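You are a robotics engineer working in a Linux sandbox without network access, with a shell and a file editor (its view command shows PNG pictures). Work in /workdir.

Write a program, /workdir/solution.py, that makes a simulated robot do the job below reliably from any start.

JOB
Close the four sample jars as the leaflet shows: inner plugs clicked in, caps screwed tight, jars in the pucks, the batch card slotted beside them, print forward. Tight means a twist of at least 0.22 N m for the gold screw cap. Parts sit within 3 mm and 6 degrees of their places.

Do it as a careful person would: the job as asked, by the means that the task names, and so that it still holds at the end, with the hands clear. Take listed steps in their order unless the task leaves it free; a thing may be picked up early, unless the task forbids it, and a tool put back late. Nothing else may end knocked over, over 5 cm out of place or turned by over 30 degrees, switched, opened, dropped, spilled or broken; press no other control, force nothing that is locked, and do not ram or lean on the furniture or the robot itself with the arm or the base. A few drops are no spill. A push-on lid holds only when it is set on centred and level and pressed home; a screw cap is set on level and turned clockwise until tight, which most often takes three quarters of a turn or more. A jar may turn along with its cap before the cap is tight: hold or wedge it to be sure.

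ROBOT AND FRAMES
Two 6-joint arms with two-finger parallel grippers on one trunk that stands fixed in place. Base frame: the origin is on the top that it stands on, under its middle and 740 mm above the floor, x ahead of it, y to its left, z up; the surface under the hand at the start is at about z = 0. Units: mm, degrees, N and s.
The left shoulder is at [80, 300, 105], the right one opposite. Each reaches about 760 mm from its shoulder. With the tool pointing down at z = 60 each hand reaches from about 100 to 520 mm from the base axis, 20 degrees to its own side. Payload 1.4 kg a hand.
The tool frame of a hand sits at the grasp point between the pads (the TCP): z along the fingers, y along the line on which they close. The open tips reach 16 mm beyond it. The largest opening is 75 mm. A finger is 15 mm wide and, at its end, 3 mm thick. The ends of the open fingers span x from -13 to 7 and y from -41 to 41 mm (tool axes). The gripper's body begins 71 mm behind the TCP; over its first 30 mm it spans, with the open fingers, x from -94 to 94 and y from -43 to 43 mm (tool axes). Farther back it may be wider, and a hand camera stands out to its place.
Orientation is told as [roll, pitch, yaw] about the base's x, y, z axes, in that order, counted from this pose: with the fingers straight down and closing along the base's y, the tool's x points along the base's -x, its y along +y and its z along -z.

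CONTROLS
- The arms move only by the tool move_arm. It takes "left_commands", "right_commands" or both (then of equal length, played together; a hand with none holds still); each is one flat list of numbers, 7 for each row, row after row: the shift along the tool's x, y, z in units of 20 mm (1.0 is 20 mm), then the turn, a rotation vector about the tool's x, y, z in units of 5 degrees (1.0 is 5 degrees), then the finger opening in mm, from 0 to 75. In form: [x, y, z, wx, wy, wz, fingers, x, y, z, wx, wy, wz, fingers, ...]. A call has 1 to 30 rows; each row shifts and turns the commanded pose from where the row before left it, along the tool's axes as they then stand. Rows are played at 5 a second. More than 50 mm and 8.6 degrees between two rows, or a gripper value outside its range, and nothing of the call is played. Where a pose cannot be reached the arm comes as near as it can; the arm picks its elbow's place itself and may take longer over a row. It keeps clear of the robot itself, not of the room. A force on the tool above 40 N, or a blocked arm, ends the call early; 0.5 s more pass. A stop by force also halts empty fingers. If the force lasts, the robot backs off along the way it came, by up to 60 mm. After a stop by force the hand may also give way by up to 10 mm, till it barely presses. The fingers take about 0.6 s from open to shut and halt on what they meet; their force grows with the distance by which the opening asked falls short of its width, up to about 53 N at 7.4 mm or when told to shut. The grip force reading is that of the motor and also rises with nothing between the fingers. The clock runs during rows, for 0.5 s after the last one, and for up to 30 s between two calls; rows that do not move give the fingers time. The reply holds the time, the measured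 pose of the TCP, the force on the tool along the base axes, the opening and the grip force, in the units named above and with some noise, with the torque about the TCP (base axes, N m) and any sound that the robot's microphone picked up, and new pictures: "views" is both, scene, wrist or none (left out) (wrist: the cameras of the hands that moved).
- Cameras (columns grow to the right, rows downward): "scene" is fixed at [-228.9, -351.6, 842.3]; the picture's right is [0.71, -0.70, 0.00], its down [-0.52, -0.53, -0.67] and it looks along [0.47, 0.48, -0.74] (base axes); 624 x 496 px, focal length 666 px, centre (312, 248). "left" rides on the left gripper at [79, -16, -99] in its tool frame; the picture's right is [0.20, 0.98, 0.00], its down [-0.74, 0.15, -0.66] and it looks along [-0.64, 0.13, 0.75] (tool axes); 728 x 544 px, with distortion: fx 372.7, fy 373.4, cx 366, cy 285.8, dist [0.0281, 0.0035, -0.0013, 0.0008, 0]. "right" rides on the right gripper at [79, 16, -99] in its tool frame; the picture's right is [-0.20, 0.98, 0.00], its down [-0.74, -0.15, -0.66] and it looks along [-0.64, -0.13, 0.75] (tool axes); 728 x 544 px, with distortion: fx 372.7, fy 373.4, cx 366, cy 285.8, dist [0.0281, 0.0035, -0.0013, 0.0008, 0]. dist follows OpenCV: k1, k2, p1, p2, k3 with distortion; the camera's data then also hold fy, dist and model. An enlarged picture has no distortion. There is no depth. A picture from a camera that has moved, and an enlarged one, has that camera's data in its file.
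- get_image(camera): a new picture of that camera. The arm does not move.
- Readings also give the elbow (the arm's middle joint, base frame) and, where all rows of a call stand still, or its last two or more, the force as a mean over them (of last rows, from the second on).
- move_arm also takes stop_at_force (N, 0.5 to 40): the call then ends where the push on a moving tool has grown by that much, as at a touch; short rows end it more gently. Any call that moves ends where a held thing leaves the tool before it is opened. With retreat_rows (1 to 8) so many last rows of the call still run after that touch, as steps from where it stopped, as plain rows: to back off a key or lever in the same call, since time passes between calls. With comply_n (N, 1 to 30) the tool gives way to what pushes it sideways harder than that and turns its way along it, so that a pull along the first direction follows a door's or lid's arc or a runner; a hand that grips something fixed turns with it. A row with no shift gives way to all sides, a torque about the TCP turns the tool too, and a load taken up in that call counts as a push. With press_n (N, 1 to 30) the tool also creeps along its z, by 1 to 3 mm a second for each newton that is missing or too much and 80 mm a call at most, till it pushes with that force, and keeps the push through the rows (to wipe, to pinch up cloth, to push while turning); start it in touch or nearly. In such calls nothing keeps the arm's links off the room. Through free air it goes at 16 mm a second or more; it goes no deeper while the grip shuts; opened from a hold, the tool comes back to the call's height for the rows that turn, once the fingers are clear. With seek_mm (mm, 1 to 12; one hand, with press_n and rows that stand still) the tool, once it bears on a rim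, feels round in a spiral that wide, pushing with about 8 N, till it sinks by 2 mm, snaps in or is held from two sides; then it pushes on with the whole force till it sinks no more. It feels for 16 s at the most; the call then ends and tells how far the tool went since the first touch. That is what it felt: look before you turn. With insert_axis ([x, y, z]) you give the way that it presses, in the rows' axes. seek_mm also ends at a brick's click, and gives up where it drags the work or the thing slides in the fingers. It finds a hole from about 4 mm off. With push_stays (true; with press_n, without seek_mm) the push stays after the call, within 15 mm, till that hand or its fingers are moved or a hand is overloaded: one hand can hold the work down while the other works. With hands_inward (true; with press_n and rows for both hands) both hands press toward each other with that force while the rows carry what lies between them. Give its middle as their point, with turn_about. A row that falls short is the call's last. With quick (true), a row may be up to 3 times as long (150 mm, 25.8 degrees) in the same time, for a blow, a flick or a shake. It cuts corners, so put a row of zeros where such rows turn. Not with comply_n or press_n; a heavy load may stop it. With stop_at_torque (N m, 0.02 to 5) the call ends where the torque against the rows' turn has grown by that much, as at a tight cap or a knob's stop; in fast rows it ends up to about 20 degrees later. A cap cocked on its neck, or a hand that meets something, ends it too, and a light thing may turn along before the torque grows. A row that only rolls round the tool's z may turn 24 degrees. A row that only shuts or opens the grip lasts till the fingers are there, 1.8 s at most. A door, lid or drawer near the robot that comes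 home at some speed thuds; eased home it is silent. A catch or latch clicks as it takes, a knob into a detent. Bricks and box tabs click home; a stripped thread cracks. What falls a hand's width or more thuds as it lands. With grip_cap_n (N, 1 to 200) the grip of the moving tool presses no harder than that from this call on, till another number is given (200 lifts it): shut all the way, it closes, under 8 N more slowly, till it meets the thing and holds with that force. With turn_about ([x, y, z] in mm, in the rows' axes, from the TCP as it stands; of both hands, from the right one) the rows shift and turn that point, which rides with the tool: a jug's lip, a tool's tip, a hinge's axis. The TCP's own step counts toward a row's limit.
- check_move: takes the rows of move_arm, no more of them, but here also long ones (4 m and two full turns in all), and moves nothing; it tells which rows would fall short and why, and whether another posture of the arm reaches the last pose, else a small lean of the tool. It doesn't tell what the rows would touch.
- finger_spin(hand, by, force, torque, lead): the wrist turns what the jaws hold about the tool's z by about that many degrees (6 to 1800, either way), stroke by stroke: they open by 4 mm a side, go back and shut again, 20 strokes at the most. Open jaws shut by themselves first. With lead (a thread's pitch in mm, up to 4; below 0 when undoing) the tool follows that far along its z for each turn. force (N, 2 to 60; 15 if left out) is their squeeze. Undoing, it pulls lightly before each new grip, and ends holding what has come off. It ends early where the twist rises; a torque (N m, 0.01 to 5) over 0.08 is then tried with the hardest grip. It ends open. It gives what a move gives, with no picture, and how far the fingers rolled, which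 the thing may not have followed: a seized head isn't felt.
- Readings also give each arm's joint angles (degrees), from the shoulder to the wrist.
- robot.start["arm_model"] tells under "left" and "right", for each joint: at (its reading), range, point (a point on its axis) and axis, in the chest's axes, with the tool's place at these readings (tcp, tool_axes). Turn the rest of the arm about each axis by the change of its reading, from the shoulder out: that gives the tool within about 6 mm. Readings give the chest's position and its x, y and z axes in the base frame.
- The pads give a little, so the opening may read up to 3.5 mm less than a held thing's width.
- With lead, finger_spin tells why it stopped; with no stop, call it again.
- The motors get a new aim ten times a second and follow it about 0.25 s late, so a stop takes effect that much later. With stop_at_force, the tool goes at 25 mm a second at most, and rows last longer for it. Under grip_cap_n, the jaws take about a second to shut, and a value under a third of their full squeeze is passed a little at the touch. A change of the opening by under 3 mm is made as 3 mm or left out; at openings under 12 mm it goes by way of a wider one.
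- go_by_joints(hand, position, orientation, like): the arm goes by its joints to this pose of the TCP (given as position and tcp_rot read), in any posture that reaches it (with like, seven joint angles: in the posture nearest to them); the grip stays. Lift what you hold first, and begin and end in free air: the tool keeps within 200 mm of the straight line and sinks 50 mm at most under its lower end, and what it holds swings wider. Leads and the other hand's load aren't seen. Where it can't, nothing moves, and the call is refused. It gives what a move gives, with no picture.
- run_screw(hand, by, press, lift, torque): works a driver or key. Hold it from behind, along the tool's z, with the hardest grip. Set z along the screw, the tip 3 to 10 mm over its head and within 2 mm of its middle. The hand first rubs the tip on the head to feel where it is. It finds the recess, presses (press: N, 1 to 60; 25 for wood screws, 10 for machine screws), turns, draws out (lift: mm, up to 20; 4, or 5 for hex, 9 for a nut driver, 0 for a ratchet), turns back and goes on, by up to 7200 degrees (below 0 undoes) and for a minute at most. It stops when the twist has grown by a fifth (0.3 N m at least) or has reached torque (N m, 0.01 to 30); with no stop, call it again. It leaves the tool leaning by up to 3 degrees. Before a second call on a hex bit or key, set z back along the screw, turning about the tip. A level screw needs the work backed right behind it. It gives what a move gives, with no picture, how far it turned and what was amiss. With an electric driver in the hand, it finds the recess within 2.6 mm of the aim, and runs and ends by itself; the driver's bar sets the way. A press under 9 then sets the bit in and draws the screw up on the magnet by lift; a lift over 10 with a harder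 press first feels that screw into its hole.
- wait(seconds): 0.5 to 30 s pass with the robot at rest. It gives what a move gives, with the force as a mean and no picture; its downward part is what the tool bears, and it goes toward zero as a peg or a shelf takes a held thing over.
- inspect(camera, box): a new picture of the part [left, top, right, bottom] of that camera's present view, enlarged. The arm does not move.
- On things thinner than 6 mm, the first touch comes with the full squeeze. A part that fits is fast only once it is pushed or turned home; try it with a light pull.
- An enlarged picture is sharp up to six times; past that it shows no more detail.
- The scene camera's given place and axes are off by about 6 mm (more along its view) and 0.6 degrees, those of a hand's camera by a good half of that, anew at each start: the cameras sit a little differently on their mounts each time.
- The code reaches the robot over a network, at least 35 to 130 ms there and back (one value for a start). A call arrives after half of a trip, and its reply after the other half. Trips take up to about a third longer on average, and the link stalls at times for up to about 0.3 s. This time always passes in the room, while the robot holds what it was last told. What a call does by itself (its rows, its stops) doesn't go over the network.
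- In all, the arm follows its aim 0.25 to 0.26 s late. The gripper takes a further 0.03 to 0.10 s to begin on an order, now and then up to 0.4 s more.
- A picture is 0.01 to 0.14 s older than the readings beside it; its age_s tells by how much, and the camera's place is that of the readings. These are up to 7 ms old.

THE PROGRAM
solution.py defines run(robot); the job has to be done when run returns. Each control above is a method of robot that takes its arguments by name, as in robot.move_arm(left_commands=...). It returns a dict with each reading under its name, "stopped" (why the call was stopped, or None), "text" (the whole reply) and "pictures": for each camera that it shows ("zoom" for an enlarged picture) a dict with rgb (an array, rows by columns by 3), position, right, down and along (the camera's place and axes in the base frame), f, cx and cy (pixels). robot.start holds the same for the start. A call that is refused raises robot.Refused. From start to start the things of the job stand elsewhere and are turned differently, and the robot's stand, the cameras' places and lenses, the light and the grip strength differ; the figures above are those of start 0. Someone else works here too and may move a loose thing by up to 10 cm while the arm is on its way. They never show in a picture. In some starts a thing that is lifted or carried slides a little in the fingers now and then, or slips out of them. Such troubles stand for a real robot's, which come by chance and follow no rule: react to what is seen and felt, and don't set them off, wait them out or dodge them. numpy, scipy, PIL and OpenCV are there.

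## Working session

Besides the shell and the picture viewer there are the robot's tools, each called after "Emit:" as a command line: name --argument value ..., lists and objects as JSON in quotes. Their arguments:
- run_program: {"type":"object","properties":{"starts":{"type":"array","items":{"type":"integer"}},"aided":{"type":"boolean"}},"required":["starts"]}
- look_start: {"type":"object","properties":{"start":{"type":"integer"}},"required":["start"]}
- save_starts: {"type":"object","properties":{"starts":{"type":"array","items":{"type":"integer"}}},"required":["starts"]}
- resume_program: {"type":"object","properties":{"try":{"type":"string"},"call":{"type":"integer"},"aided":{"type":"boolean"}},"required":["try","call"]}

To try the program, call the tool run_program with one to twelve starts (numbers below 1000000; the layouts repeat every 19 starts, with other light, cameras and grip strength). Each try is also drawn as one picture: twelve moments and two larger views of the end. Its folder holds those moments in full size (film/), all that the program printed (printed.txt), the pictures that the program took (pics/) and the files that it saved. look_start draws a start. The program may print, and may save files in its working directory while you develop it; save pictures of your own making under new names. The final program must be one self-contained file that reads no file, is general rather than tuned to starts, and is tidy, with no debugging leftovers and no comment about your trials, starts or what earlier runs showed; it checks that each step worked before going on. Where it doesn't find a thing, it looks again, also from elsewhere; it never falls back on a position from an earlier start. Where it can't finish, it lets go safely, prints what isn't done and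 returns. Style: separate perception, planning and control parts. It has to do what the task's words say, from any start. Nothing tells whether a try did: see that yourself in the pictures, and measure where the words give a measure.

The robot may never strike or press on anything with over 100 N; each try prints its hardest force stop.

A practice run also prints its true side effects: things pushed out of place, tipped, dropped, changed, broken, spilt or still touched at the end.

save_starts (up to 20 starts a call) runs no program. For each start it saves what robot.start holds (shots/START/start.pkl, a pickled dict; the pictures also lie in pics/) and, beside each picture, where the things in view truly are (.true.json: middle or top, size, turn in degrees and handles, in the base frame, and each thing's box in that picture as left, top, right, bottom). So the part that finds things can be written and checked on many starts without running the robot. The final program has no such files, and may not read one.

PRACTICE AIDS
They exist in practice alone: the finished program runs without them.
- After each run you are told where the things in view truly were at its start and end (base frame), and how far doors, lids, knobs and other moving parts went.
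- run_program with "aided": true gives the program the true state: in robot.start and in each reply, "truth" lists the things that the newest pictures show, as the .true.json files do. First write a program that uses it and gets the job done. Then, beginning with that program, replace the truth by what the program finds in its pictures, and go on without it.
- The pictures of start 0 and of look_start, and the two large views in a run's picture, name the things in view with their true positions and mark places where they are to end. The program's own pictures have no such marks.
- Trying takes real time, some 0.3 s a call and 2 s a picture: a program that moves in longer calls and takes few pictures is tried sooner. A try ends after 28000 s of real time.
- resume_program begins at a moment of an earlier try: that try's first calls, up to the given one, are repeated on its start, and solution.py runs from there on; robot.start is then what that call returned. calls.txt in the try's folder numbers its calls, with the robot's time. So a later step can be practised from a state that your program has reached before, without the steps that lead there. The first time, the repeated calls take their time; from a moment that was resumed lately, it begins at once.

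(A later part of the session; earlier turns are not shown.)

```bash
cd /workdir && cat runs/024_start2/dev.txt | cut -c1-260
```

```text
[7 #3] acquire True [413.4  26.7] [-0.   0.2  0.3  4.7 -0.6  0.3]
[21 #6] acquire True [413.4  26.7] [-0.  -0.3 -0.3 -2.8  1.8  0.9]
[35 #9]  take_in R0.91/733 [3, 4, 4, 1]
[40 #11]  take_in R0.89/737 [1, 4, 1, 1]
[46 #13]  take_in R0.92/296 [0, 3, 1, 1]
[50 #15]  take_in R0.90/387 [0, 0, 1, 1]
[55 #17]  take_in R0.86/248 [0, 0, 1, 1]
[59 #19]  take_in r0.81/56 [0, 0, 1, 1]
[65 #21]  take_in r0.00/0 [0, 0, 1, 1]
[68 #23]  take_in r0.86/50 [0, 0, 1, 1]
[78 #26]  take_in R0.88/722 [0, 0, 1, 0]
[83 #28]  take_in R0.82/679 [0, 0, 1, 0]
[88 #30]  take_in R0.89/323 [0, 0, 1, 0]
[93 #32]  take_in R0.97/199 [0, 0, 1, 0]
[98 #34]  take_in R0.92/126 [0, 0, 1, 0]
[102 #36]  take_in r1.00/38 [0, 0, 0, 0]
[102 #36] things cap(298,-206,0) cap(119,-143,0) cap(199,-213,0) cap(144,-325,0) card(497,-291,12) jar(211,101,0) jar(159,-16,0) jar(267,-49,0) jar(304,41,0) plug(265,259,20) plug(199,261,20) plug(197,195,20) plug(262,193,20)
[102 #36] == the jar of puck 1 real 110
[102 #36] PLAN left jar [210.8 100.6   0. ] -> [418.4 152.6  30. ] merit 13.1 lean 12 grip [-3.5  0.  32.4] heading 0 cpu 0.1
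[115 #40]   confirm jar True 0.94/125 R0.82/486 [211.2 100.3   0. ] moved [ 0.5 -0.3  0. ] T[216, 106]z[0.0, 41.0]t0y-51
[117 #42]   confirm jar True 0.95/126 R0.71/257 [211.1 100.3   0. ] moved [-0.1  0.   0. ] T[216, 106]z[0.0, 41.0]t0y-51
[124 #47]   grip w 52.6 28.0
[128 #50]   held 0.90/118 [-0.   0.1  0.5  0.5 -0.3  0. ] R0.75/344 w 52.6 at [418.3 150.8  78.2] t0 T[420, 164]z[58.0, 99.0]t0y-51
[129 #52]   held 0.92/120 [-0.1 -0.2 -0.  -0.3  0.2 -0. ] R0.73/307 w 52.6 at [417.2 151.1  68.4] t1 T[419, 164]z[48.0, 90.0]t1y-50
[136 #58]   down [-0.8 -0.7  2.2  0.1 -0.3 -0. ] [-0.5, 1.1, -1.5]
[138 #61]   seated jar 0.90/120 R0.81/352 [-0.9  0.3  0.1  0.1  0.   0. ] T[419, 166]z[30.0, 71.0]t0y-50
[138 #61] == the jar of puck 2 real 149
[138 #62] PLAN left jar [159.  -15.8   0. ] -> [415.1  68.7  30. ] merit 13.1 lean 12 grip [-3.5  0.  32.4] heading 0 cpu 0.7
[143 #64]   confirm jar True 0.90/120 R0.85/199 [158.6 -15.    0. ] moved [-0.4  0.8  0. ] T[167, -12]z[0.0, 41.0]t0y117
[145 #66]   confirm jar True 0.92/122 R0.81/129 [158.7 -15.4   0. ] moved [ 0.1 -0.4  0. ] T[167, -12]z[0.0, 41.0]t0y117
[153 #72]   grip w 52.5 29.1
[158 #75]   held 0.94/123 [-0.4 -1.1  0.6  0.1 -0.1  0. ] R0.81/170 w 52.5 at [414.3  70.2  80.7] t1 T[419, 84]z[60.0, 102.0]t0y127
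[159 #77]   held 0.93/122 [-0.  -0.  -0.  -0.1  0.1 -0. ] R0.75/114 w 52.5 at [414.2  70.3  68.2] t0 T[419, 84]z[48.0, 89.0]t0y127
[164 #82]   down [ 0.1 -0.4 -0.1 -0.1 -0.  -0.1] [-0.3, 0.4, -0.7]
[167 #85]   seated jar 0.92/122 R0.92/216 [ 0.2 -0.1 -0.   0.  -0.1 -0. ] T[420, 82]z[30.0, 71.0]t0y127
[167 #85] == the jar of puck 3 real 183
[167 #85] PLAN right jar [266.9 -49.4   0. ] -> [411.7 -15.2  30. ] merit 12.2 lean 12 grip [-3.5  0.  32.4] heading 0 cpu 0.2
[181 #89]   confirm jar True 0.92/123 R0.94/397 [266.9 -49.2   0. ] moved [0.  0.2 0. ] T[277, -41]z[0.0, 41.0]t0y13
[183 #91]   confirm jar True 0.93/124 R0.89/229 [267.  -49.2   0. ] moved [ 0.1 -0.   0. ] T[277, -41]z[0.0, 41.0]t0y13
[190 #97]   grip w 52.6 28.1
[195 #100]   held 0.81/105 [ 0.1  0.6  0.6 -0.1  0.  -0. ] R0.87/241 w 52.6 at [409.6 -15.3  80.1] t0 T[418, -2]z[59.0, 101.0]t0y16
[196 #102]   held 0.89/117 [ 0.2  0.  -0.2  0.1 -0.   0. ] R0.85/224 w 52.6 at [411.8 -14.6  66.2] t1 T[420, -1]z[46.0, 87.0]t0y16
[202 #108]   down [-0.1 -0.  -0.3 -0.   0.1  0.1] [-1.9, -2.0, -2.5]
[205 #111]   seated jar 0.87/116 R0.92/231 [ 0.2 -0.7  0.2  0.2  0.2 -0. ] T[420, -3]z[30.0, 71.0]t0y16
[205 #111] == the jar of puck 4 real 224
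[205 #111] PLAN right jar [304.2  41.4   0. ] -> [408.4 -99.2  30. ] merit 13.1 lean 12 grip [-3.5  0.  32.4] heading 0 cpu 0.1
[208 #113]   confirm jar True 0.92/122 R0.91/224 [305.   40.5   0. ] moved [ 0.8 -0.9  0. ] T[311, 50]z[0.0, 41.0]t0y144
[209 #115]   confirm jar True 0.95/126 R0.93/165 [304.9  40.6   0. ] moved [-0.1  0.1  0. ] T[311, 50]z[0.0, 41.0]t0y144
[216 #120]   grip w 52.6 28.2
[221 #124]   held 0.71/92 [-0.   0.1 -0.1  0.   0.1 -0. ] R0.77/114 w 52.6 at [408.3 -98.5  78.7] t1 T[420, -85]z[59.0, 100.0]t0y150
[222 #126]   held 0.67/87 [-0.2  0.1  0.1  0.1  0.  -0. ] R0.73/102 w 52.6 at [408.2 -98.6  69.8] t0 T[419, -86]z[50.0, 92.0]t0y150
[227 #130]   down [-0.4 -0.5  3.6 -0.1 -0.1  0. ] [-0.4, 0.5, -1.6]
[230 #133]   seated jar 0.82/110 R0.91/127 [-0.4 -0.8 -0.3  0.3  0.2 -0. ] T[420, -87]z[30.0, 71.0]t0y150
[230 #133] == the plug of puck 1 real 254
[230 #227] PLAN left plug [262.5 193.2  20. ] -> [418.4 152.6  66.5] merit 7.3 lean 12 grip [-3.5  0.  20.4] heading 0 cpu 43.0
[268 #230]   confirm plug True 0.98/137 R0.77/157 [263.  192.7  20. ] moved [ 0.6 -0.5  0. ] T[263, 200]z[20.0, 27.0]t0y-90
[270 #232]   confirm plug True 0.91/127 R0.84/100 [263.  192.5  20. ] moved [-0.  -0.2  0. ] T[263, 200]z[20.0, 27.0]t0y-90
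[274 #235]   grip w 43.2 9.6
[279 #238]   held 0.83/101 [-0.1  0.8  0.6  0.  -0.4 -0. ] R0.71/121 w 43.2 at [417.9 152.2  92.8] t1 T[419, 165]z[89.0, 96.0]t0y-84
[280 #240]   held 0.86/104 [-0.1  0.   0.   0.2  0.   0. ] R0.68/111 w 43.2 at [417.9 152.2  81.2] t0 T[420, 165]z[78.0, 85.0]t0y-84
[285 #245]   down [ 0.3 -0.1  1.6 -0.1  0.   0. ] [-0.9, 0.3, 1.0]
[289 #248]   stand_over plug left lean 12 stroke 0.0 merit 14.0
[289 #249]   seated plug 0.89/125 R0.73/132 [ 0.7  0.3  0.8 -0.1 -0.6  0. ] T[420, 166]z[67.0, 74.0]t0y-84
[303 #257]    * heard: snap
[303 #257]   snap at [1.2, -0.3, 19.4] [-0.7, 0.2, -0.2]
[306 #258] == the plug of puck 2 real 346
[306 #337] PLAN right plug [197.  194.9  20. ] -> [415.1  68.7  66.5] merit 7.8 lean 26 grip [-6.2  0.  20.4] heading -30 cpu 33.6
[342 #341]   confirm plug True 0.93/129 R0.90/108 [197.6 194.7  20. ] moved [ 0.6 -0.3  0. ] T[197, 200]z[20.0, 27.0]t0y-90
[343 #343]   confirm plug True 0.84/117 R0.90/70 [197.6 194.3  20. ] moved [-0.  -0.3  0. ] T[197, 200]z[20.0, 27.0]t0y-90
[346 #346] PRINT the plug of puck 2: the fingers met something on their way down
[346 #346]   RECOVER
[350 #634] PLAN right plug [197.6 194.3  20. ] -> [415.1  68.7  66.5] merit 7.7 lean 26 grip [-6.2  0.  20.4] heading -30 cpu 104.7
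[413 #636]   confirm plug True 0.95/133 R0.89/108 [197.4 194.3  20. ] moved [-0.1 -0.1  0. ] T[197, 200]z[20.0, 27.0]t0y-90
[415 #638]   confirm plug True 0.84/117 R0.91/72 [197.4 194.5  20. ] moved [-0.   0.2  0. ] T[197, 200]z[20.0, 27.0]t0y-90
[423 #645]   grip w 43.0 15.8
[427 #648]   held 0.77/94 [ 0.8  0.9  0.3 -0.1 -0.1 -0. ] R0.79/106 w 43.0 at [415.4  69.   89. ] t0 T[420, 83]z[85.0, 93.0]t0y-85
[428 #650]   held 0.78/95 [-0.2  0.   0.1  0.1 -0.2  0. ] R0.80/110 w 43.0 at [414.2  69.3  76.8] t0 T[419, 83]z[73.0, 80.0]t0y-85
[433 #655]   down [-0.   0.2  2.  -0.1 -0.1 -0. ] [-0.9, -1.7, -1.1]
[448 #659]   stand_over plug left lean 12 stroke 0.0 merit 14.0
[448 #660]   seated plug 0.94/131 R0.78/202 [ 0.2  0.5  0.8 -0.2 -0.4  0. ] T[420, 83]z[67.0, 74.0]t0y-85
[462 #667]    * heard: snap
[462 #667]   snap at [1.2, -0.8, 20.6] [0.2, 0.0, 0.5]
[464 #668] == the plug of puck 3 real 542
[464 #719] PLAN left plug [264.8 259.1  20. ] -> [411.7 -15.2  66.5] merit 7.3 lean 12 grip [-3.5  0.  20.4] heading 0 cpu 19.2
[483 #721]   confirm plug True 0.92/129 R0.94/95 [266.1 258.2  20. ] moved [ 1.3 -0.9  0. ] T[263, 266]z[20.0, 27.0]t0y-90
[485 #723]   confirm plug True 0.88/123 r0.91/43 [265.1 258.3  20. ] moved [-1.   0.1  0. ] T[263, 266]z[20.0, 27.0]t0y-90
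[490 #727]   grip w 43.0 15.1
[496 #730]   held 0.81/100 [-0.1 -0.1  0.4  0.1 -0.3 -0. ] R0.78/156 w 43.0 at [412.2 -13.   93.3] t0 T[420, 0]z[90.0, 97.0]t0y-120
[498 #732]   held 0.80/98 [ 0.  -0.  -0.  -0.1  0.  -0. ] R0.75/148 w 43.0 at [410.3 -13.9  76. ] t1 T[418, -1]z[72.0, 80.0]t1y-121
[504 #738]   down [ 0.1  0.7  3.   0.1 -0.3  0. ] [-2.6, 0.9, -1.0]
[518 #742]   stand_over plug right lean 12 stroke 0.0 merit 12.6
[518 #743]   seated plug 0.94/132 R0.90/189 [-0.2 -0.5  0.6  0.2 -0.3 -0. ] T[419, -3]z[67.0, 74.0]t0y-121
[533 #750]    * heard: snap
[533 #750]   snap at [0.4, 0.0, 1.0] [-1.4, -1.6, 23.8]
[536 #751] == the plug of puck 4 real 605
[536 #770] PLAN right plug [198.8 261.4  20. ] -> [408.4 -99.2  66.5] merit 5.1 lean 33 grip [-7.4  0.  20. ] heading 0 cpu 8.3
[544 #772]   confirm plug True 0.86/119 r0.00/0 [199.6 260.9  20. ] moved [ 0.8 -0.5  0. ] T[197, 266]z[20.0, 27.0]t0y-90
[546 #774]   confirm plug True 0.76/105 r0.00/0 [201.7 263.4  20. ] moved [2.1 2.5 0. ] T[197, 266]z[20.0, 27.0]t0y-90
[554 #781]   grip w 43.0 15.5
[559 #784]   held 0.76/93 [-2.3 -0.2  4.3  0.8 -0.7  0. ] R0.84/188 w 43.0 at [ 407.  -100.1   98.7] t2 T[418, -87]z[95.0, 104.0]t1y-137
[560 #786]   held 0.79/97 [-0.2 -0.   0.1  0.1 -0.   0. ] R0.79/175 w 43.0 at [ 409.1 -100.    85.6] t1 T[420, -87]z[82.0, 90.0]t1y-137
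[566 #792]   down [-0.3  0.1  3.   0.   0.1 -0.2] [0.8, 0.0, 0.5]
[571 #795]   stand_over plug right lean 12 stroke 0.0 merit 14.0
[571 #796]   seated plug 0.91/128 R0.79/203 [ 0.9  0.6  0.3  0.2 -0.1  0. ] T[421, -85]z[67.0, 74.0]t0y-137
[587 #805]    * heard: snap
[587 #805]   snap at [0.6, 0.7, 0.5] [-0.8, -0.3, 24.6]
[589 #806] == the cap of puck 1 real 656
[589 #890] PLAN left cap [ 119.3 -142.6    0. ] -> [418.4 152.6  57.5] merit 11.8 lean 40 grip [-8.5  0.  21.9] heading 0 cpu 43.2
[627 #894]   confirm cap True 0.77/105 r0.82/9 [ 118.2 -143.4    0. ] moved [-1.1 -0.8  0. ] T[132, -141]z[0.0, 21.0]t0y79
[628 #896]   confirm cap True 0.82/112 r0.00/0 [ 117.7 -143.3    0. ] moved [-0.5  0.1  0. ] T[132, -141]z[0.0, 21.0]t0y79
[633 #899]   grip w 54.7 33.6
[639 #902]   held 0.70/72 [-0.6 -1.1  0.7 -0.2 -1.2  0. ] R0.76/72 w 54.7 at [414.5 149.9 101.2] t1 T[417, 165]z[91.0, 112.0]t0y169
[640 #904]   held 0.77/79 [-0.3  0.7  0.4  1.6  0.1  0. ] r0.65/65 w 54.7 at [415.4 153.4  91.8] t2 T[418, 168]z[81.0, 103.0]t1y169
[642 #906]   held 0.78/81 [ 0.2  0.  -0.   0.1  0.1 -0. ] r0.68/68 w 54.7 at [416.3 153.9  89.9] t1 T[418, 168]z[78.0, 101.0]t1y169
[648 #912]   down [-0.  -0.4  4.  -0.4 -0.   0.2] [-0.5, 0.3, -1.0]
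[653 #915]   turn 60 F7
[660 #918]   stand_over cap left lean 30 stroke 104.0 merit 14.0
[660 #919]   seated cap 0.91/124 r0.72/54 [ 1.4  0.4  1.3  0.3 -0.1  0.1] T[421, 166]z[60.0, 81.0]t0y110
[675 #934]   feel F0 twist 0.05
[681 #938]   grip w 54.6 59.0
[688 #941]   turn 104 F14
[695 #945]   grip w 54.7 59.5
[701 #948]   turn 104 F14
[708 #952]   grip w 54.6 59.1
[715 #955]   turn 104 F14
[722 #959]   grip w 54.7 58.9
[735 #970]   feel F36 twist 0.34
[738 #973]   seated cap 0.68/92 R0.77/168 [-0.1  0.  -0.8 -0.5 -0.1 -0. ] T[419, 167]z[58.0, 79.0]t0y88
[738 #973] PRINT cap 1 is tight at 0.29 N m
[738 #973] == the cap of puck 2 real 829
[738 #973] PLAN right cap [ 298.4 -205.5    0. ] -> [415.1  68.7  57.5] merit 12.9 lean 26 grip [-6.2  0.  22.9] heading 0 cpu 0.2
[749 #976]   confirm cap True 0.94/128 R0.92/207 [ 299.4 -205.2    0. ] moved [1.  0.3 0. ] T[315, -196]z[0.0, 21.0]t0y-86
[751 #978]   confirm cap True 0.74/100 R0.92/142 [ 299.4 -205.2    0. ] moved [0. 0. 0.] T[315, -196]z[0.0, 21.0]t0y-86
[757 #984]   grip w 54.9 35.0
[764 #987]   held 0.77/86 [ 0.3  0.4  0.5 -0.5 -0.1  0. ] R0.82/92 w 54.9 at [414.8  65.7 104.5] t1 T[419, 79]z[94.0, 116.0]t0y-47
[765 #989]   held 0.77/85 [ 0.1  0.  -0.1  0.1  0.2 -0. ] R0.76/87 w 54.9 at [414.9  67.8  92.3] t0 T[419, 81]z[83.0, 104.0]t0y-46
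[771 #995]   down [-0.2  0.   2.1  0.  -0.  -0.2] [-2.1, -2.2, -1.3]
[776 #998]   turn 60 F7
[792 #1002]   stand_over cap left lean 30 stroke 104.0 merit 13.1
[792 #1003]   seated cap 0.83/113 R0.69/156 [ 0.9  0.7  1.7 -0.2 -0.  -0. ] T[420, 83]z[60.0, 81.0]t0y-106
[804 #1015]   feel F0 twist 0.04
[810 #1020]   grip w 54.6 58.9
[817 #1023]   turn 104 F14
[825 #1028]   grip w 54.6 59.2
[832 #1031]   turn 104 F14
[839 #1035]   grip w 54.7 59.2
[846 #1038]   turn 104 F14
[852 #1041]   grip w 54.6 58.4
[863 #1049]   feel F36 twist 0.41
[866 #1052]   seated cap 0.77/105 R0.71/109 [ 1.  -0.8 -0.7 -0.4 -0.4 -0. ] T[421, 82]z[58.0, 79.0]t0y-103
[866 #1052] PRINT cap 2 is tight at 0.37 N m
[866 #1052] == the cap of puck 3 real 973
[866 #1056] PLAN right cap [ 198.7 -212.6    0. ] -> [411.7 -15.2  57.5] merit 12.5 lean 19 grip [-4.9  0.  23. ] heading -30 cpu 1.9
[878 #1059]   confirm cap True 0.89/121 R0.90/127 [ 198.6 -212.8    0. ] moved [-0.  -0.2  0. ] T[214, -207]z[0.0, 21.0]t0y-88
[880 #1061]   confirm cap True 0.84/114 r0.98/62 [ 199.2 -212.5    0. ] moved [0.5 0.3 0. ] T[214, -207]z[0.0, 21.0]t0y-88
[884 #1064]   grip w 55.0 35.0
[891 #1067]   held 0.77/84 [ 0.1 -1.   0.2 -0.1  0.1  0. ] R0.78/87 w 55.0 at [414.9 -18.3  99.3] t1 T[423, -5]z[89.0, 111.0]t1y-22
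[892 #1069]   held 0.85/93 [ 0.2  0.  -0.1  0.  -0.1 -0. ] r0.68/66 w 55.0 at [413.2 -16.7  84.9] t1 T[420, -3]z[75.0, 96.0]t1y-21
[898 #1075]   down [-0.   0.4  2.9 -0.2 -0.1  0.1] [-1.7, -1.5, -2.4]
[903 #1078]   turn 60 F7
[910 #1081]   stand_over cap right lean 30 stroke 104.0 merit 13.9
[910 #1082]   seated cap 0.84/114 r0.69/60 [-0.6  1.1  1.7  0.8  0.2  0.1] T[419, -1]z[60.0, 81.0]t0y-81
[915 #1086] PRINT the cap of puck 3: the fingers met something on their way down
[915 #1086]   RECOVER
[919 #1089]   stand_over cap right lean 30 stroke 104.0 merit 13.9
[919 #1090]   seated cap 0.76/104 r0.70/62 [-1.   1.7  1.5  0.8  0.3  0.1] T[419, -1]z[60.0, 81.0]t0y-81
[932 #1103]   feel F0 twist 0.06
[938 #1107]   grip w 54.7 58.8
[945 #1110]   turn 104 F14
[954 #1116]   grip w 54.4 59.0
[961 #1119]   turn 104 F14
[968 #1123]   grip w 54.6 58.9
[976 #1126]   turn 104 F14
[985 #1132]   grip w 54.7 58.8
[996 #1140]   feel F36 twist 0.38
[999 #1143]   seated cap 0.93/126 R0.80/140 [ 1.   0.7 -0.8 -0.   0.   0. ] T[420, -2]z[58.0, 79.0]t0y-78
[999 #1143] PRINT cap 3 is tight at 0.32 N m
[999 #1143] == the cap of puck 4 real 1129
[999 #1202] PLAN left cap [ 144.4 -325.1    0. ] -> [408.4 -99.2  57.5] merit 9.6 lean 40 grip [-8.5  0.  21.9] heading 0 cpu 32.5
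[1033 #1205]    * left hand out of reach, approached as far as the arm can: row 8 (row 8: the arm would meet the other arm; short by 29.0 mm and 3.0 degrees)
[1033 #1205] PRINT the cap of puck 4: the left arm could not reach a pose
[1033 #1205]   RECOVER
[1035 #1266] PLAN left cap [ 144.4 -325.1    0. ] -> [408.4 -99.2  57.5] merit 9.6 lean 40 grip [-8.5  0.  21.9] heading 0 cpu 37.3
[1056 #1267]    * left hand out of reach, approached as far as the arm can: row 2 (row 2: the arm would meet the other arm; short by 29.0 mm and 3.0 degrees)
[1056 #1267] PRINT the cap of puck 4: the left arm could not reach a pose
[1056 #1267]   RECOVER
[1058 #1328] PLAN left cap [ 144.4 -325.1    0. ] -> [408.4 -99.2  57.5] merit 9.6 lean 40 grip [-8.5  0.  21.9] heading 0 cpu 35.5
[1080 #1329]    * left hand out of reach, approached as far as the arm can: row 2 (row 2: the arm would meet the other arm; short by 31.0 mm and 3.0 degrees)
[1080 #1329] PRINT the cap of puck 4: the left arm could not reach a pose
[1080 #1329]   RECOVER
[1082 #1390] PLAN left cap [ 144.4 -325.1    0. ] -> [408.4 -99.2  57.5] merit 9.6 lean 40 grip [-8.5  0.  21.9] heading 0 cpu 33.8
[1104 #1391]    * left hand out of reach, approached as far as the arm can: row 2 (row 2: the arm would meet the other arm; short by 32.0 mm and 3.0 degrees)
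[1104 #1391] PRINT the cap of puck 4: the left arm could not reach a pose
[1104 #1391]   RECOVER
[1106 #1393]    * left hand out of reach, approached as far as the arm can: row 2 (row 2: the arm would meet the other arm; short by 3.0 mm and 0.0 degrees)
[1106 #1452] PLAN left cap [ 144.4 -325.1    0. ] -> [408.4 -99.2  57.5] merit 9.6 lean 40 grip [-8.5  0.  21.9] heading 0 cpu 33.7
[1128 #1453]    * left hand out of reach, approached as far as the arm can: row 2 (row 2: the arm would meet the other arm; short by 34.0 mm and 3.0 degrees)
[1128 #1453] PRINT the cap of puck 4: the left arm could not reach a pose
[1128 #1453]   RECOVER
[1129 #1455]    * left hand out of reach, approached as far as the arm can: row 1 (row 1: the arm would meet the other arm; short by 3.0 mm and 0.0 degrees)
[1129 #1514] PLAN left cap [ 144.4 -325.1    0. ] -> [408.4 -99.2  57.5] merit 9.6 lean 40 grip [-8.5  0.  21.9] heading 0 cpu 36.6
[1152 #1515]    * left hand out of reach, approached as far as the arm can: row 2 (row 2: the arm would meet the other arm; short by 34.0 mm and 3.0 degrees)
[1152 #1515] PRINT the cap of puck 4: the left arm could not reach a pose
[1152 #1515]   RECOVER
[1154 #1517]    * left hand out of reach, approached as far as the arm can: row 1 (row 1: the arm would meet the other arm; short by 3.0 mm and 0.0 degrees)
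[1154 #1517] == the batch card real 1362
[1154 #1517] PLAN right card [ 497.4 -291.4   12. ] -> [ 405.  -185.1   12. ] merit 10.0 lean 10 grip [-0.   3.1 44.8] heading -70 cpu 7.7
[1175 #1521]   confirm card True 1.00/99 r0.00/0 [ 496.8 -293.1   12. ] moved [-0.6 -1.7  0. ] T[516, -274]z[12.0, 82.0]t0y-67
[1177 #1523]   confirm card True 1.00/99 r0.00/0 [ 496.6 -292.7   12. ] moved [-0.2  0.5  0. ] T[516, -274]z[12.0, 82.0]t0y-67
[1188 #1531]   grip w 1.4 25.2
[1193 #1534]   held 0.96/67 [ 0.2 -0.3 -0.9  0.3 -0.1  0.2] r0.97/29 w 1.4 at [ 405.  -185.7   79.7] t0 
[1194 #1536]   held 0.97/68 [ 0.   0.4 -0.2  0.3  0.   0. ] r0.96/27 w 1.4 at [ 404.9 -185.4   69.8] t0 
[1208 #1547]   down [-0.7 -1.6 -0.4  0.   0.1  0.2] [1.2, 0.5, 1.3]
[1216 #1551]   seated card 0.99/98 R0.78/160 [ 0.1  0.3 -0.4  0.1  0.3  0.3] T[420, -172]z[12.0, 82.0]t0y-90
[1221 #1552] PRINT Not done: the cap of puck 4 (the left arm could not reach a pose)
[1221 #1552] END real 1428
```

View /workdir/runs/024_start2/film.png

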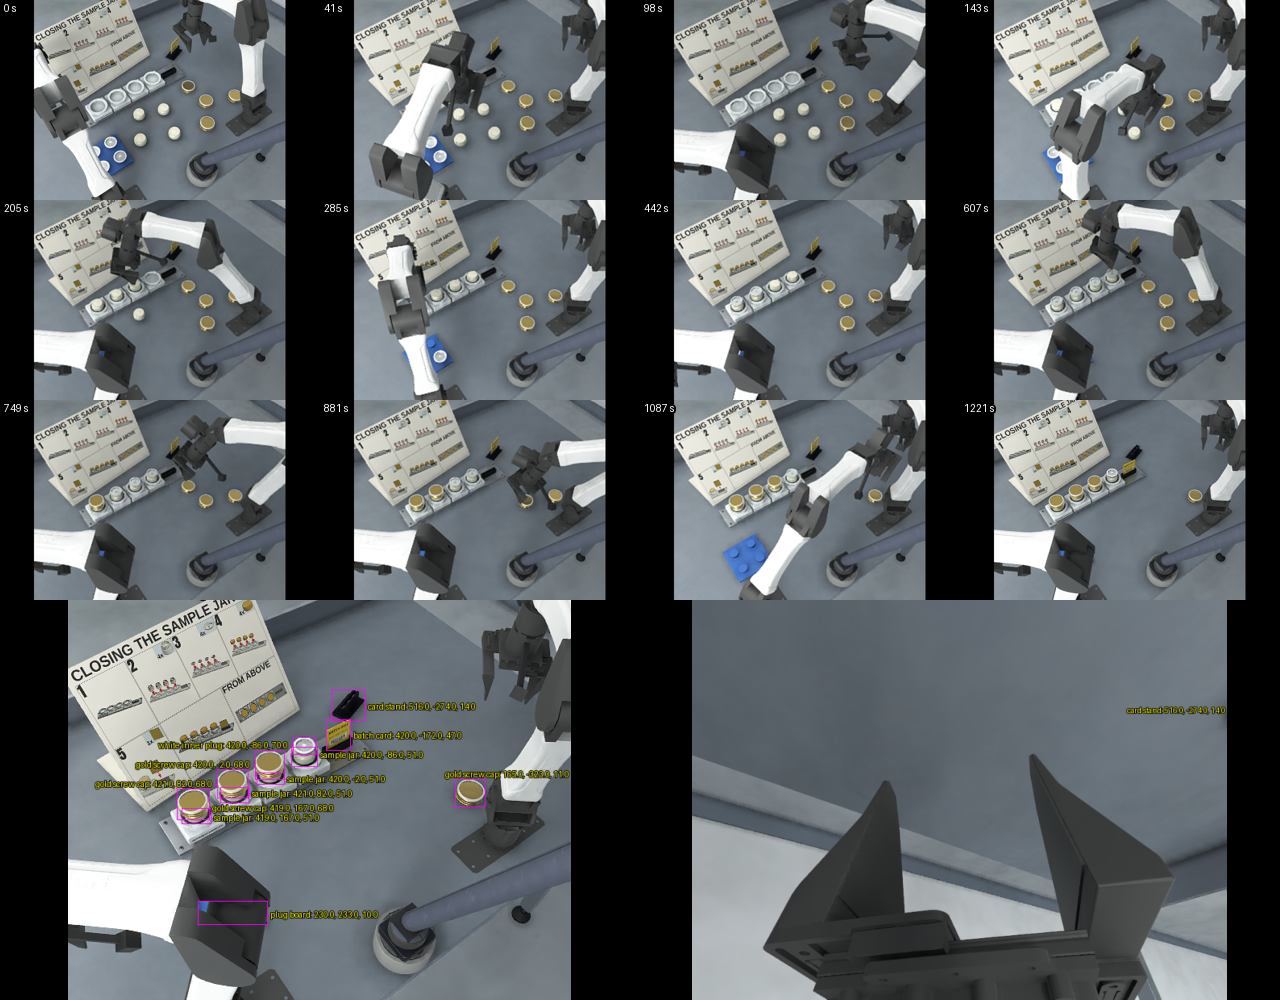

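```bash
cd /workdir && cat runs/024_start8/dev.txt | cut -c1-230 | grep -v "grip w\|  held\|confirm.*True" | head -120
```

```text
[7 #3] acquire True [374.5  88.8] [-0.  -0.  -0.1  1.7  1.8 -0.7]
[23 #6] acquire True [374.5  88.8] [ 0.1  0.   0.   1.7  1.3 -3.3]
[38 #9]  take_in R0.88/727 [4, 4, 4, 1]
[43 #11]  take_in R0.92/664 [3, 4, 2, 1]
[48 #13]  take_in R0.91/316 [0, 4, 2, 1]
[53 #15]  take_in R0.86/549 [0, 3, 2, 1]
[58 #17]  take_in R0.88/432 [0, 0, 2, 1]
[62 #19]  take_in R0.81/133 [0, 0, 2, 1]
[68 #21]  take_in r0.00/0 [0, 0, 2, 1]
[72 #23]  take_in r0.92/47 [0, 0, 2, 1]
[81 #26]  take_in R0.93/498 [0, 0, 2, 0]
[87 #28]  take_in R0.87/717 [0, 0, 2, 0]
[92 #30]  take_in R0.97/289 [0, 0, 2, 0]
[97 #32]  take_in R0.92/398 [0, 0, 1, 0]
[102 #34]  take_in R0.94/196 [0, 0, 1, 0]
[106 #36]  take_in r0.00/0 [0, 0, 0, 0]
[106 #36] things cap(89,-149,0) cap(243,-172,0) cap(171,-336,0) cap(258,-319,0) card(402,-273,12) jar(121,-20,0) jar(237,-79,0) jar(243,104,0) jar(125,69,0) plug(194,335,20) plug(259,324,20) plug(247,259,20) plug(182,271,20)
[106 #36] == the jar of puck 1 real 117
[106 #37] PLAN left jar [125.3  69.4   0. ] -> [369.7 214.7  30. ] merit 12.8 lean 12 grip [-3.5  0.  32.4] heading 0 cpu 1.4
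[143 #59]   down [ 0.4  0.1  0.2  0.  -0.2  0.2] [-2.5, 0.9, -0.5]
[146 #62]   seated jar 0.88/117 R0.79/168 [ 0.3  0.3  0.2  0.1 -0.4 -0. ] T[370, 216]z[30.0, 71.0]t0y-46
[146 #62] == the jar of puck 2 real 158
[146 #62] PLAN left jar [243.  103.9   0. ] -> [372.9 130.7  30. ] merit 13.1 lean 12 grip [-3.5  0.  32.4] heading 0 cpu 0.1
[167 #80]   down [ 1.2  0.2  1.7  0.  -0.4  0.3] [-1.6, 1.2, -1.3]
[170 #83]   seated jar 0.91/121 R0.85/187 [ 0.6  0.3  0.3  0.1 -0.2 -0. ] T[371, 132]z[30.0, 71.0]t0y-104
[170 #83] == the jar of puck 3 real 190
[170 #84] PLAN left jar [120.7 -20.3   0. ] -> [376.1  46.8  30. ] merit 13.6 lean 12 grip [-3.5  0.  32.4] heading 0 cpu 0.6
[179 #90]   confirm jar False 0.14/18 R0.82/73 [121.1 -19.1   0. ] moved [0. 0. 0.] 
[179 #90]  take_in R0.82/73 [1, 0, 0, 0]
[179 #93] things cap(89,-149,0) cap(243,-172,0) cap(171,-336,0) cap(258,-319,0) card(402,-273,12) jar(237,-79,0) plug(194,335,20) plug(259,324,20) plug(247,259,20) plug(182,271,20)
[179 #93] PRINT the jar of puck 3: a jar was no longer where it had been seen
[179 #93]   RECOVER
[184 #95] PLAN right jar [236.7 -78.8   0. ] -> [376.1  46.8  30. ] merit 13.6 lean 12 grip [-3.5  0.  32.4] heading 0 cpu 0.2
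[224 #121]   down [ 1.  -0.  -0.1 -0.1  0.  -0. ] [-0.3, -1.8, -2.0]
[227 #124]   seated jar 0.89/117 R0.92/174 [ 0.2  0.8 -0.   0.1  0.2  0. ] T[370, 49]z[30.0, 71.0]t0y14
[227 #124] == the jar of puck 4 real 249
[239 #127]  take_in R0.81/364 [1, 0, 0, 0]
[245 #129]  take_in R0.85/374 [1, 0, 0, 0]
[250 #131]  take_in R0.87/189 [1, 0, 0, 0]
[255 #133]  take_in R0.87/330 [1, 0, 0, 0]
[259 #135]  take_in R0.85/127 [0, 0, 0, 0]
[259 #135] things cap(89,-149,0) cap(243,-172,0) cap(171,-336,0) cap(258,-319,0) card(402,-273,12) jar(136,78,0) plug(194,335,20) plug(259,324,20) plug(247,259,20) plug(182,271,20)
[259 #136] PLAN right jar [135.6  78.4   0. ] -> [379.3 -37.1  30. ] merit 13.1 lean 12 grip [-3.5  0.  32.4] heading 0 cpu 1.3
[298 #161]   down [ 0.5 -0.2  5.3 -0.2 -0.2  0.1] [-1.4, -0.4, -1.9]
[300 #164]   seated jar 0.83/110 R0.90/101 [ 0.1 -0.1  0.   0.1  0.1  0. ] T[370, -36]z[30.0, 71.0]t0y-105
[300 #164] == the plug of puck 1 real 325
[300 #294] PLAN left plug [182.2 270.6  20. ] -> [369.7 214.7  66.5] merit 8.5 lean 12 grip [-3.5  0.  20.4] heading 45 cpu 55.5
[365 #313]   down [-0.7  0.3  3.1 -0.1  0.   0.1] [-0.3, 0.0, -1.3]
[369 #316]   stand_over plug left lean 12 stroke 0.0 merit 14.0
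[369 #317]   seated plug 0.94/131 R0.69/126 [ 0.5  0.3  0.9 -0.3 -0.3  0. ] T[370, 216]z[67.0, 74.0]t0y-152
[383 #324]    * heard: snap
[383 #324]   snap at [0.0, 0.7, 24.1] [0.5, 0.3, 0.0]
[385 #325] == the plug of puck 2 real 417
[385 #394] PLAN left plug [258.9 323.6  20. ] -> [372.9 130.7  66.5] merit 7.3 lean 12 grip [-3.5  0.  20.4] heading 0 cpu 27.4
[416 #406]    * stopped in row 1 (left hand): the held thing left the tool; the commanded pose is now the measured one
[416 #406] PRINT the plug of puck 2: the left arm lost the plug
[416 #406]   RECOVER
[422 #411]  take_in R0.77/89 [0, 0, 0, 0]
[422 #411] things cap(89,-149,0) cap(243,-172,0) cap(171,-336,0) cap(258,-319,0) card(402,-273,12) plug(194,335,20) plug(247,259,20) plug(262,322,20)
[422 #477] PLAN left plug [262.3 322.3  20. ] -> [372.9 130.7  66.5] merit 7.8 lean -10 grip [ 1.1  0.  21. ] heading 30 cpu 23.2
[465 #496]   down [-0.4  0.3  1.2  0.   0.  -0. ] [0.6, -1.7, 0.6]
[470 #499]   stand_over plug left lean 12 stroke 0.0 merit 14.0
[470 #500]   seated plug 0.95/133 R0.76/190 [ 0.2 -0.3  0.8 -0.1 -0.3 -0. ] T[370, 132]z[67.0, 74.0]t0y142
[483 #507]    * heard: snap
[483 #507]   snap at [-0.4, -0.2, 18.7] [0.0, -0.2, 0.6]
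[485 #508] == the plug of puck 3 real 524
[485 #558] PLAN left plug [194.1 335.4  20. ] -> [376.1  46.8  66.5] merit 7.6 lean 12 grip [-3.5  0.  20.4] heading -75 cpu 20.3
[524 #578]   down [ 0.   0.   3.4  0.1 -0.2 -0.1] [-1.1, 0.7, 0.0]
[528 #581]   stand_over plug left lean 12 stroke 0.0 merit 14.0
[528 #582]   seated plug 0.93/128 R0.80/167 [ 0.3 -0.1  1.1 -0.1 -0.2  0. ] T[370, 48]z[67.0, 74.0]t0y-81
[544 #591]    * heard: snap
[544 #591]   snap at [-1.0, -1.0, 22.8] [0.1, 0.0, -0.7]
[546 #592] == the plug of puck 4 real 581
[546 #608] PLAN left plug [247.  258.8  20. ] -> [379.3 -37.1  66.5] merit 6.8 lean 12 grip [-3.5  0.  20.4] heading -15 cpu 7.1
[578 #628]   down [-0.6  0.   3.2  0.1 -0.2 -0. ] [-1.4, 2.1, -0.6]
[593 #632]   stand_over plug right lean 12 stroke 0.0 merit 14.0
[593 #633]   seated plug 0.93/129 R0.90/207 [-0.8 -0.   0.2  0.2 -0.5 -0. ] T[369, -36]z[67.0, 74.0]t0y-122
[606 #639]    * heard: snap
[606 #639]   snap at [-0.3, 0.6, 0.9] [-1.3, 0.4, 20.3]
[608 #640] == the cap of puck 1 real 636
[608 #742] PLAN left cap [ 243.3 -172.3    0. ] -> [369.7 214.7  57.5] merit 14.0 lean 12 grip [-3.5  0.  22.9] heading 0 cpu 60.0
[675 #766]   down [ 0.4  0.5  2.3 -0.  -0.1  0. ] [-2.9, 0.8, -2.8]
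[679 #769]   turn 60 F7
[686 #772]   stand_over cap left lean 30 stroke 104.0 merit 14.0
[686 #773]   seated cap 0.93/126 r0.63/39 [-0.5  0.8  1.5  0.3 -0.2 -0. ] T[369, 216]z[60.0, 81.0]t0y-64
[701 #788]   feel F0 twist 0.04
[712 #794]   turn 104 F14
[725 #800]   turn 104 F14
[739 #807]   turn 104 F14
[755 #818]   feel F36 twist 0.36
[758 #821]   seated cap 0.81/110 R0.69/108 [ 0.9  0.4 -1.   0.1  0.1 -0. ] T[370, 216]z[58.0, 79.0]t0y-62
[758 #821] PRINT cap 1 is tight at 0.32 N m
[758 #821] == the cap of puck 2 real 810
[758 #848] PLAN left cap [  88.8 -148.8    0. ] -> [372.9 130.7  57.5] merit 13.4 lean 19 grip [-4.9  0.  23. ] heading 0 cpu 9.5
[769 #849]    * left hand out of reach, approached as far as the arm can: row 21 (row 21: the arm would meet the other arm; short by 10.0 mm and 1.0 degrees)
[769 #849] PRINT the cap of puck 2: the left arm could not reach a pose
[769 #849]   RECOVER
[771 #851]    * left hand out of reach, approached as far as the arm can: row 2 (row 2: the arm would meet the other arm; short by 3.0 mm and 0.0 degrees)
[771 #866] PLAN left cap [  88.8 -148.8    0. ] -> [372.9 130.7  57.5] merit 13.0 lean 5 grip [-2.   0.  22.5] heading -15 cpu 4.5
[774 #867]    * left hand out of reach, approached as far as the arm can: row 2 (row 2: the arm would meet the other arm; short by 3.0 mm and 2.0 degrees)
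[774 #867] PRINT the cap of puck 2: the left arm could not reach a pose
[774 #867]   RECOVER
[776 #869]    * left hand out of reach, approached as far as the arm can: row 1 (row 1: the arm would meet the other arm; short by 3.0 mm and 0.0 degrees)
[776 #884] PLAN left cap [  88.8 -148.8    0. ] -> [372.9 130.7  57.5] merit 13.0 lean 5 grip [-2.   0.  22.5] heading -15 cpu 4.4
[781 #885]    * left hand out of reach, approached as far as the arm can: row 9 (row 9: the arm would meet the other arm; short by 3.0 mm and 2.0 degrees)
[781 #885] PRINT the cap of puck 2: the left arm could not reach a pose
[781 #885]   RECOVER
[783 #887]    * left hand out of reach, approached as far as the arm can: row 2 (row 2: the arm would meet the other arm; short by 3.0 mm and 0.0 degrees)
[783 #928] PLAN left cap [  88.8 -148.8    0. ] -> [372.9 130.7  57.5] merit 12.4 lean 26 grip [-6.2  0.  22.9] heading -15 cpu 11.6
[798 #936] PRINT the cap of puck 2: the fingers met something on their way down
[798 #936]   RECOVER
[802 #940] PLAN left cap [  89.3 -149.4    0. ] -> [372.9 130.7  57.5] merit 13.6 lean 12 grip [-3.5  0.  22.9] heading -15 cpu 0.6
[806 #942]    * left hand out of reach, approached as far as the arm can: row 2 (row 2: the arm would meet the other arm; short by 5.0 mm and 5.0 degrees)
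[806 #942] PRINT the cap of puck 2: the left arm could not reach a pose
[806 #942]   RECOVER
[808 #944]    * left hand out of reach, approached as far as the arm can: row 1 (row 1: the arm would meet the other arm; short by 8.0 mm and 0.0 degrees)
[808 #1047] PLAN right cap [ 257.5 -319.2    0. ] -> [372.9 130.7  57.5] merit 12.4 lean 26 grip [-6.2  0.  22.9] heading -15 cpu 36.4
[828 #1048]    * left hand out of reach, approached as far as the arm can: row 1 (row 1: the arm would meet the other arm; short by 24.0 mm and 0.0 degrees)
[828 #1048] PRINT the cap of puck 2: the left arm could not reach a pose
[828 #1048]   RECOVER
```

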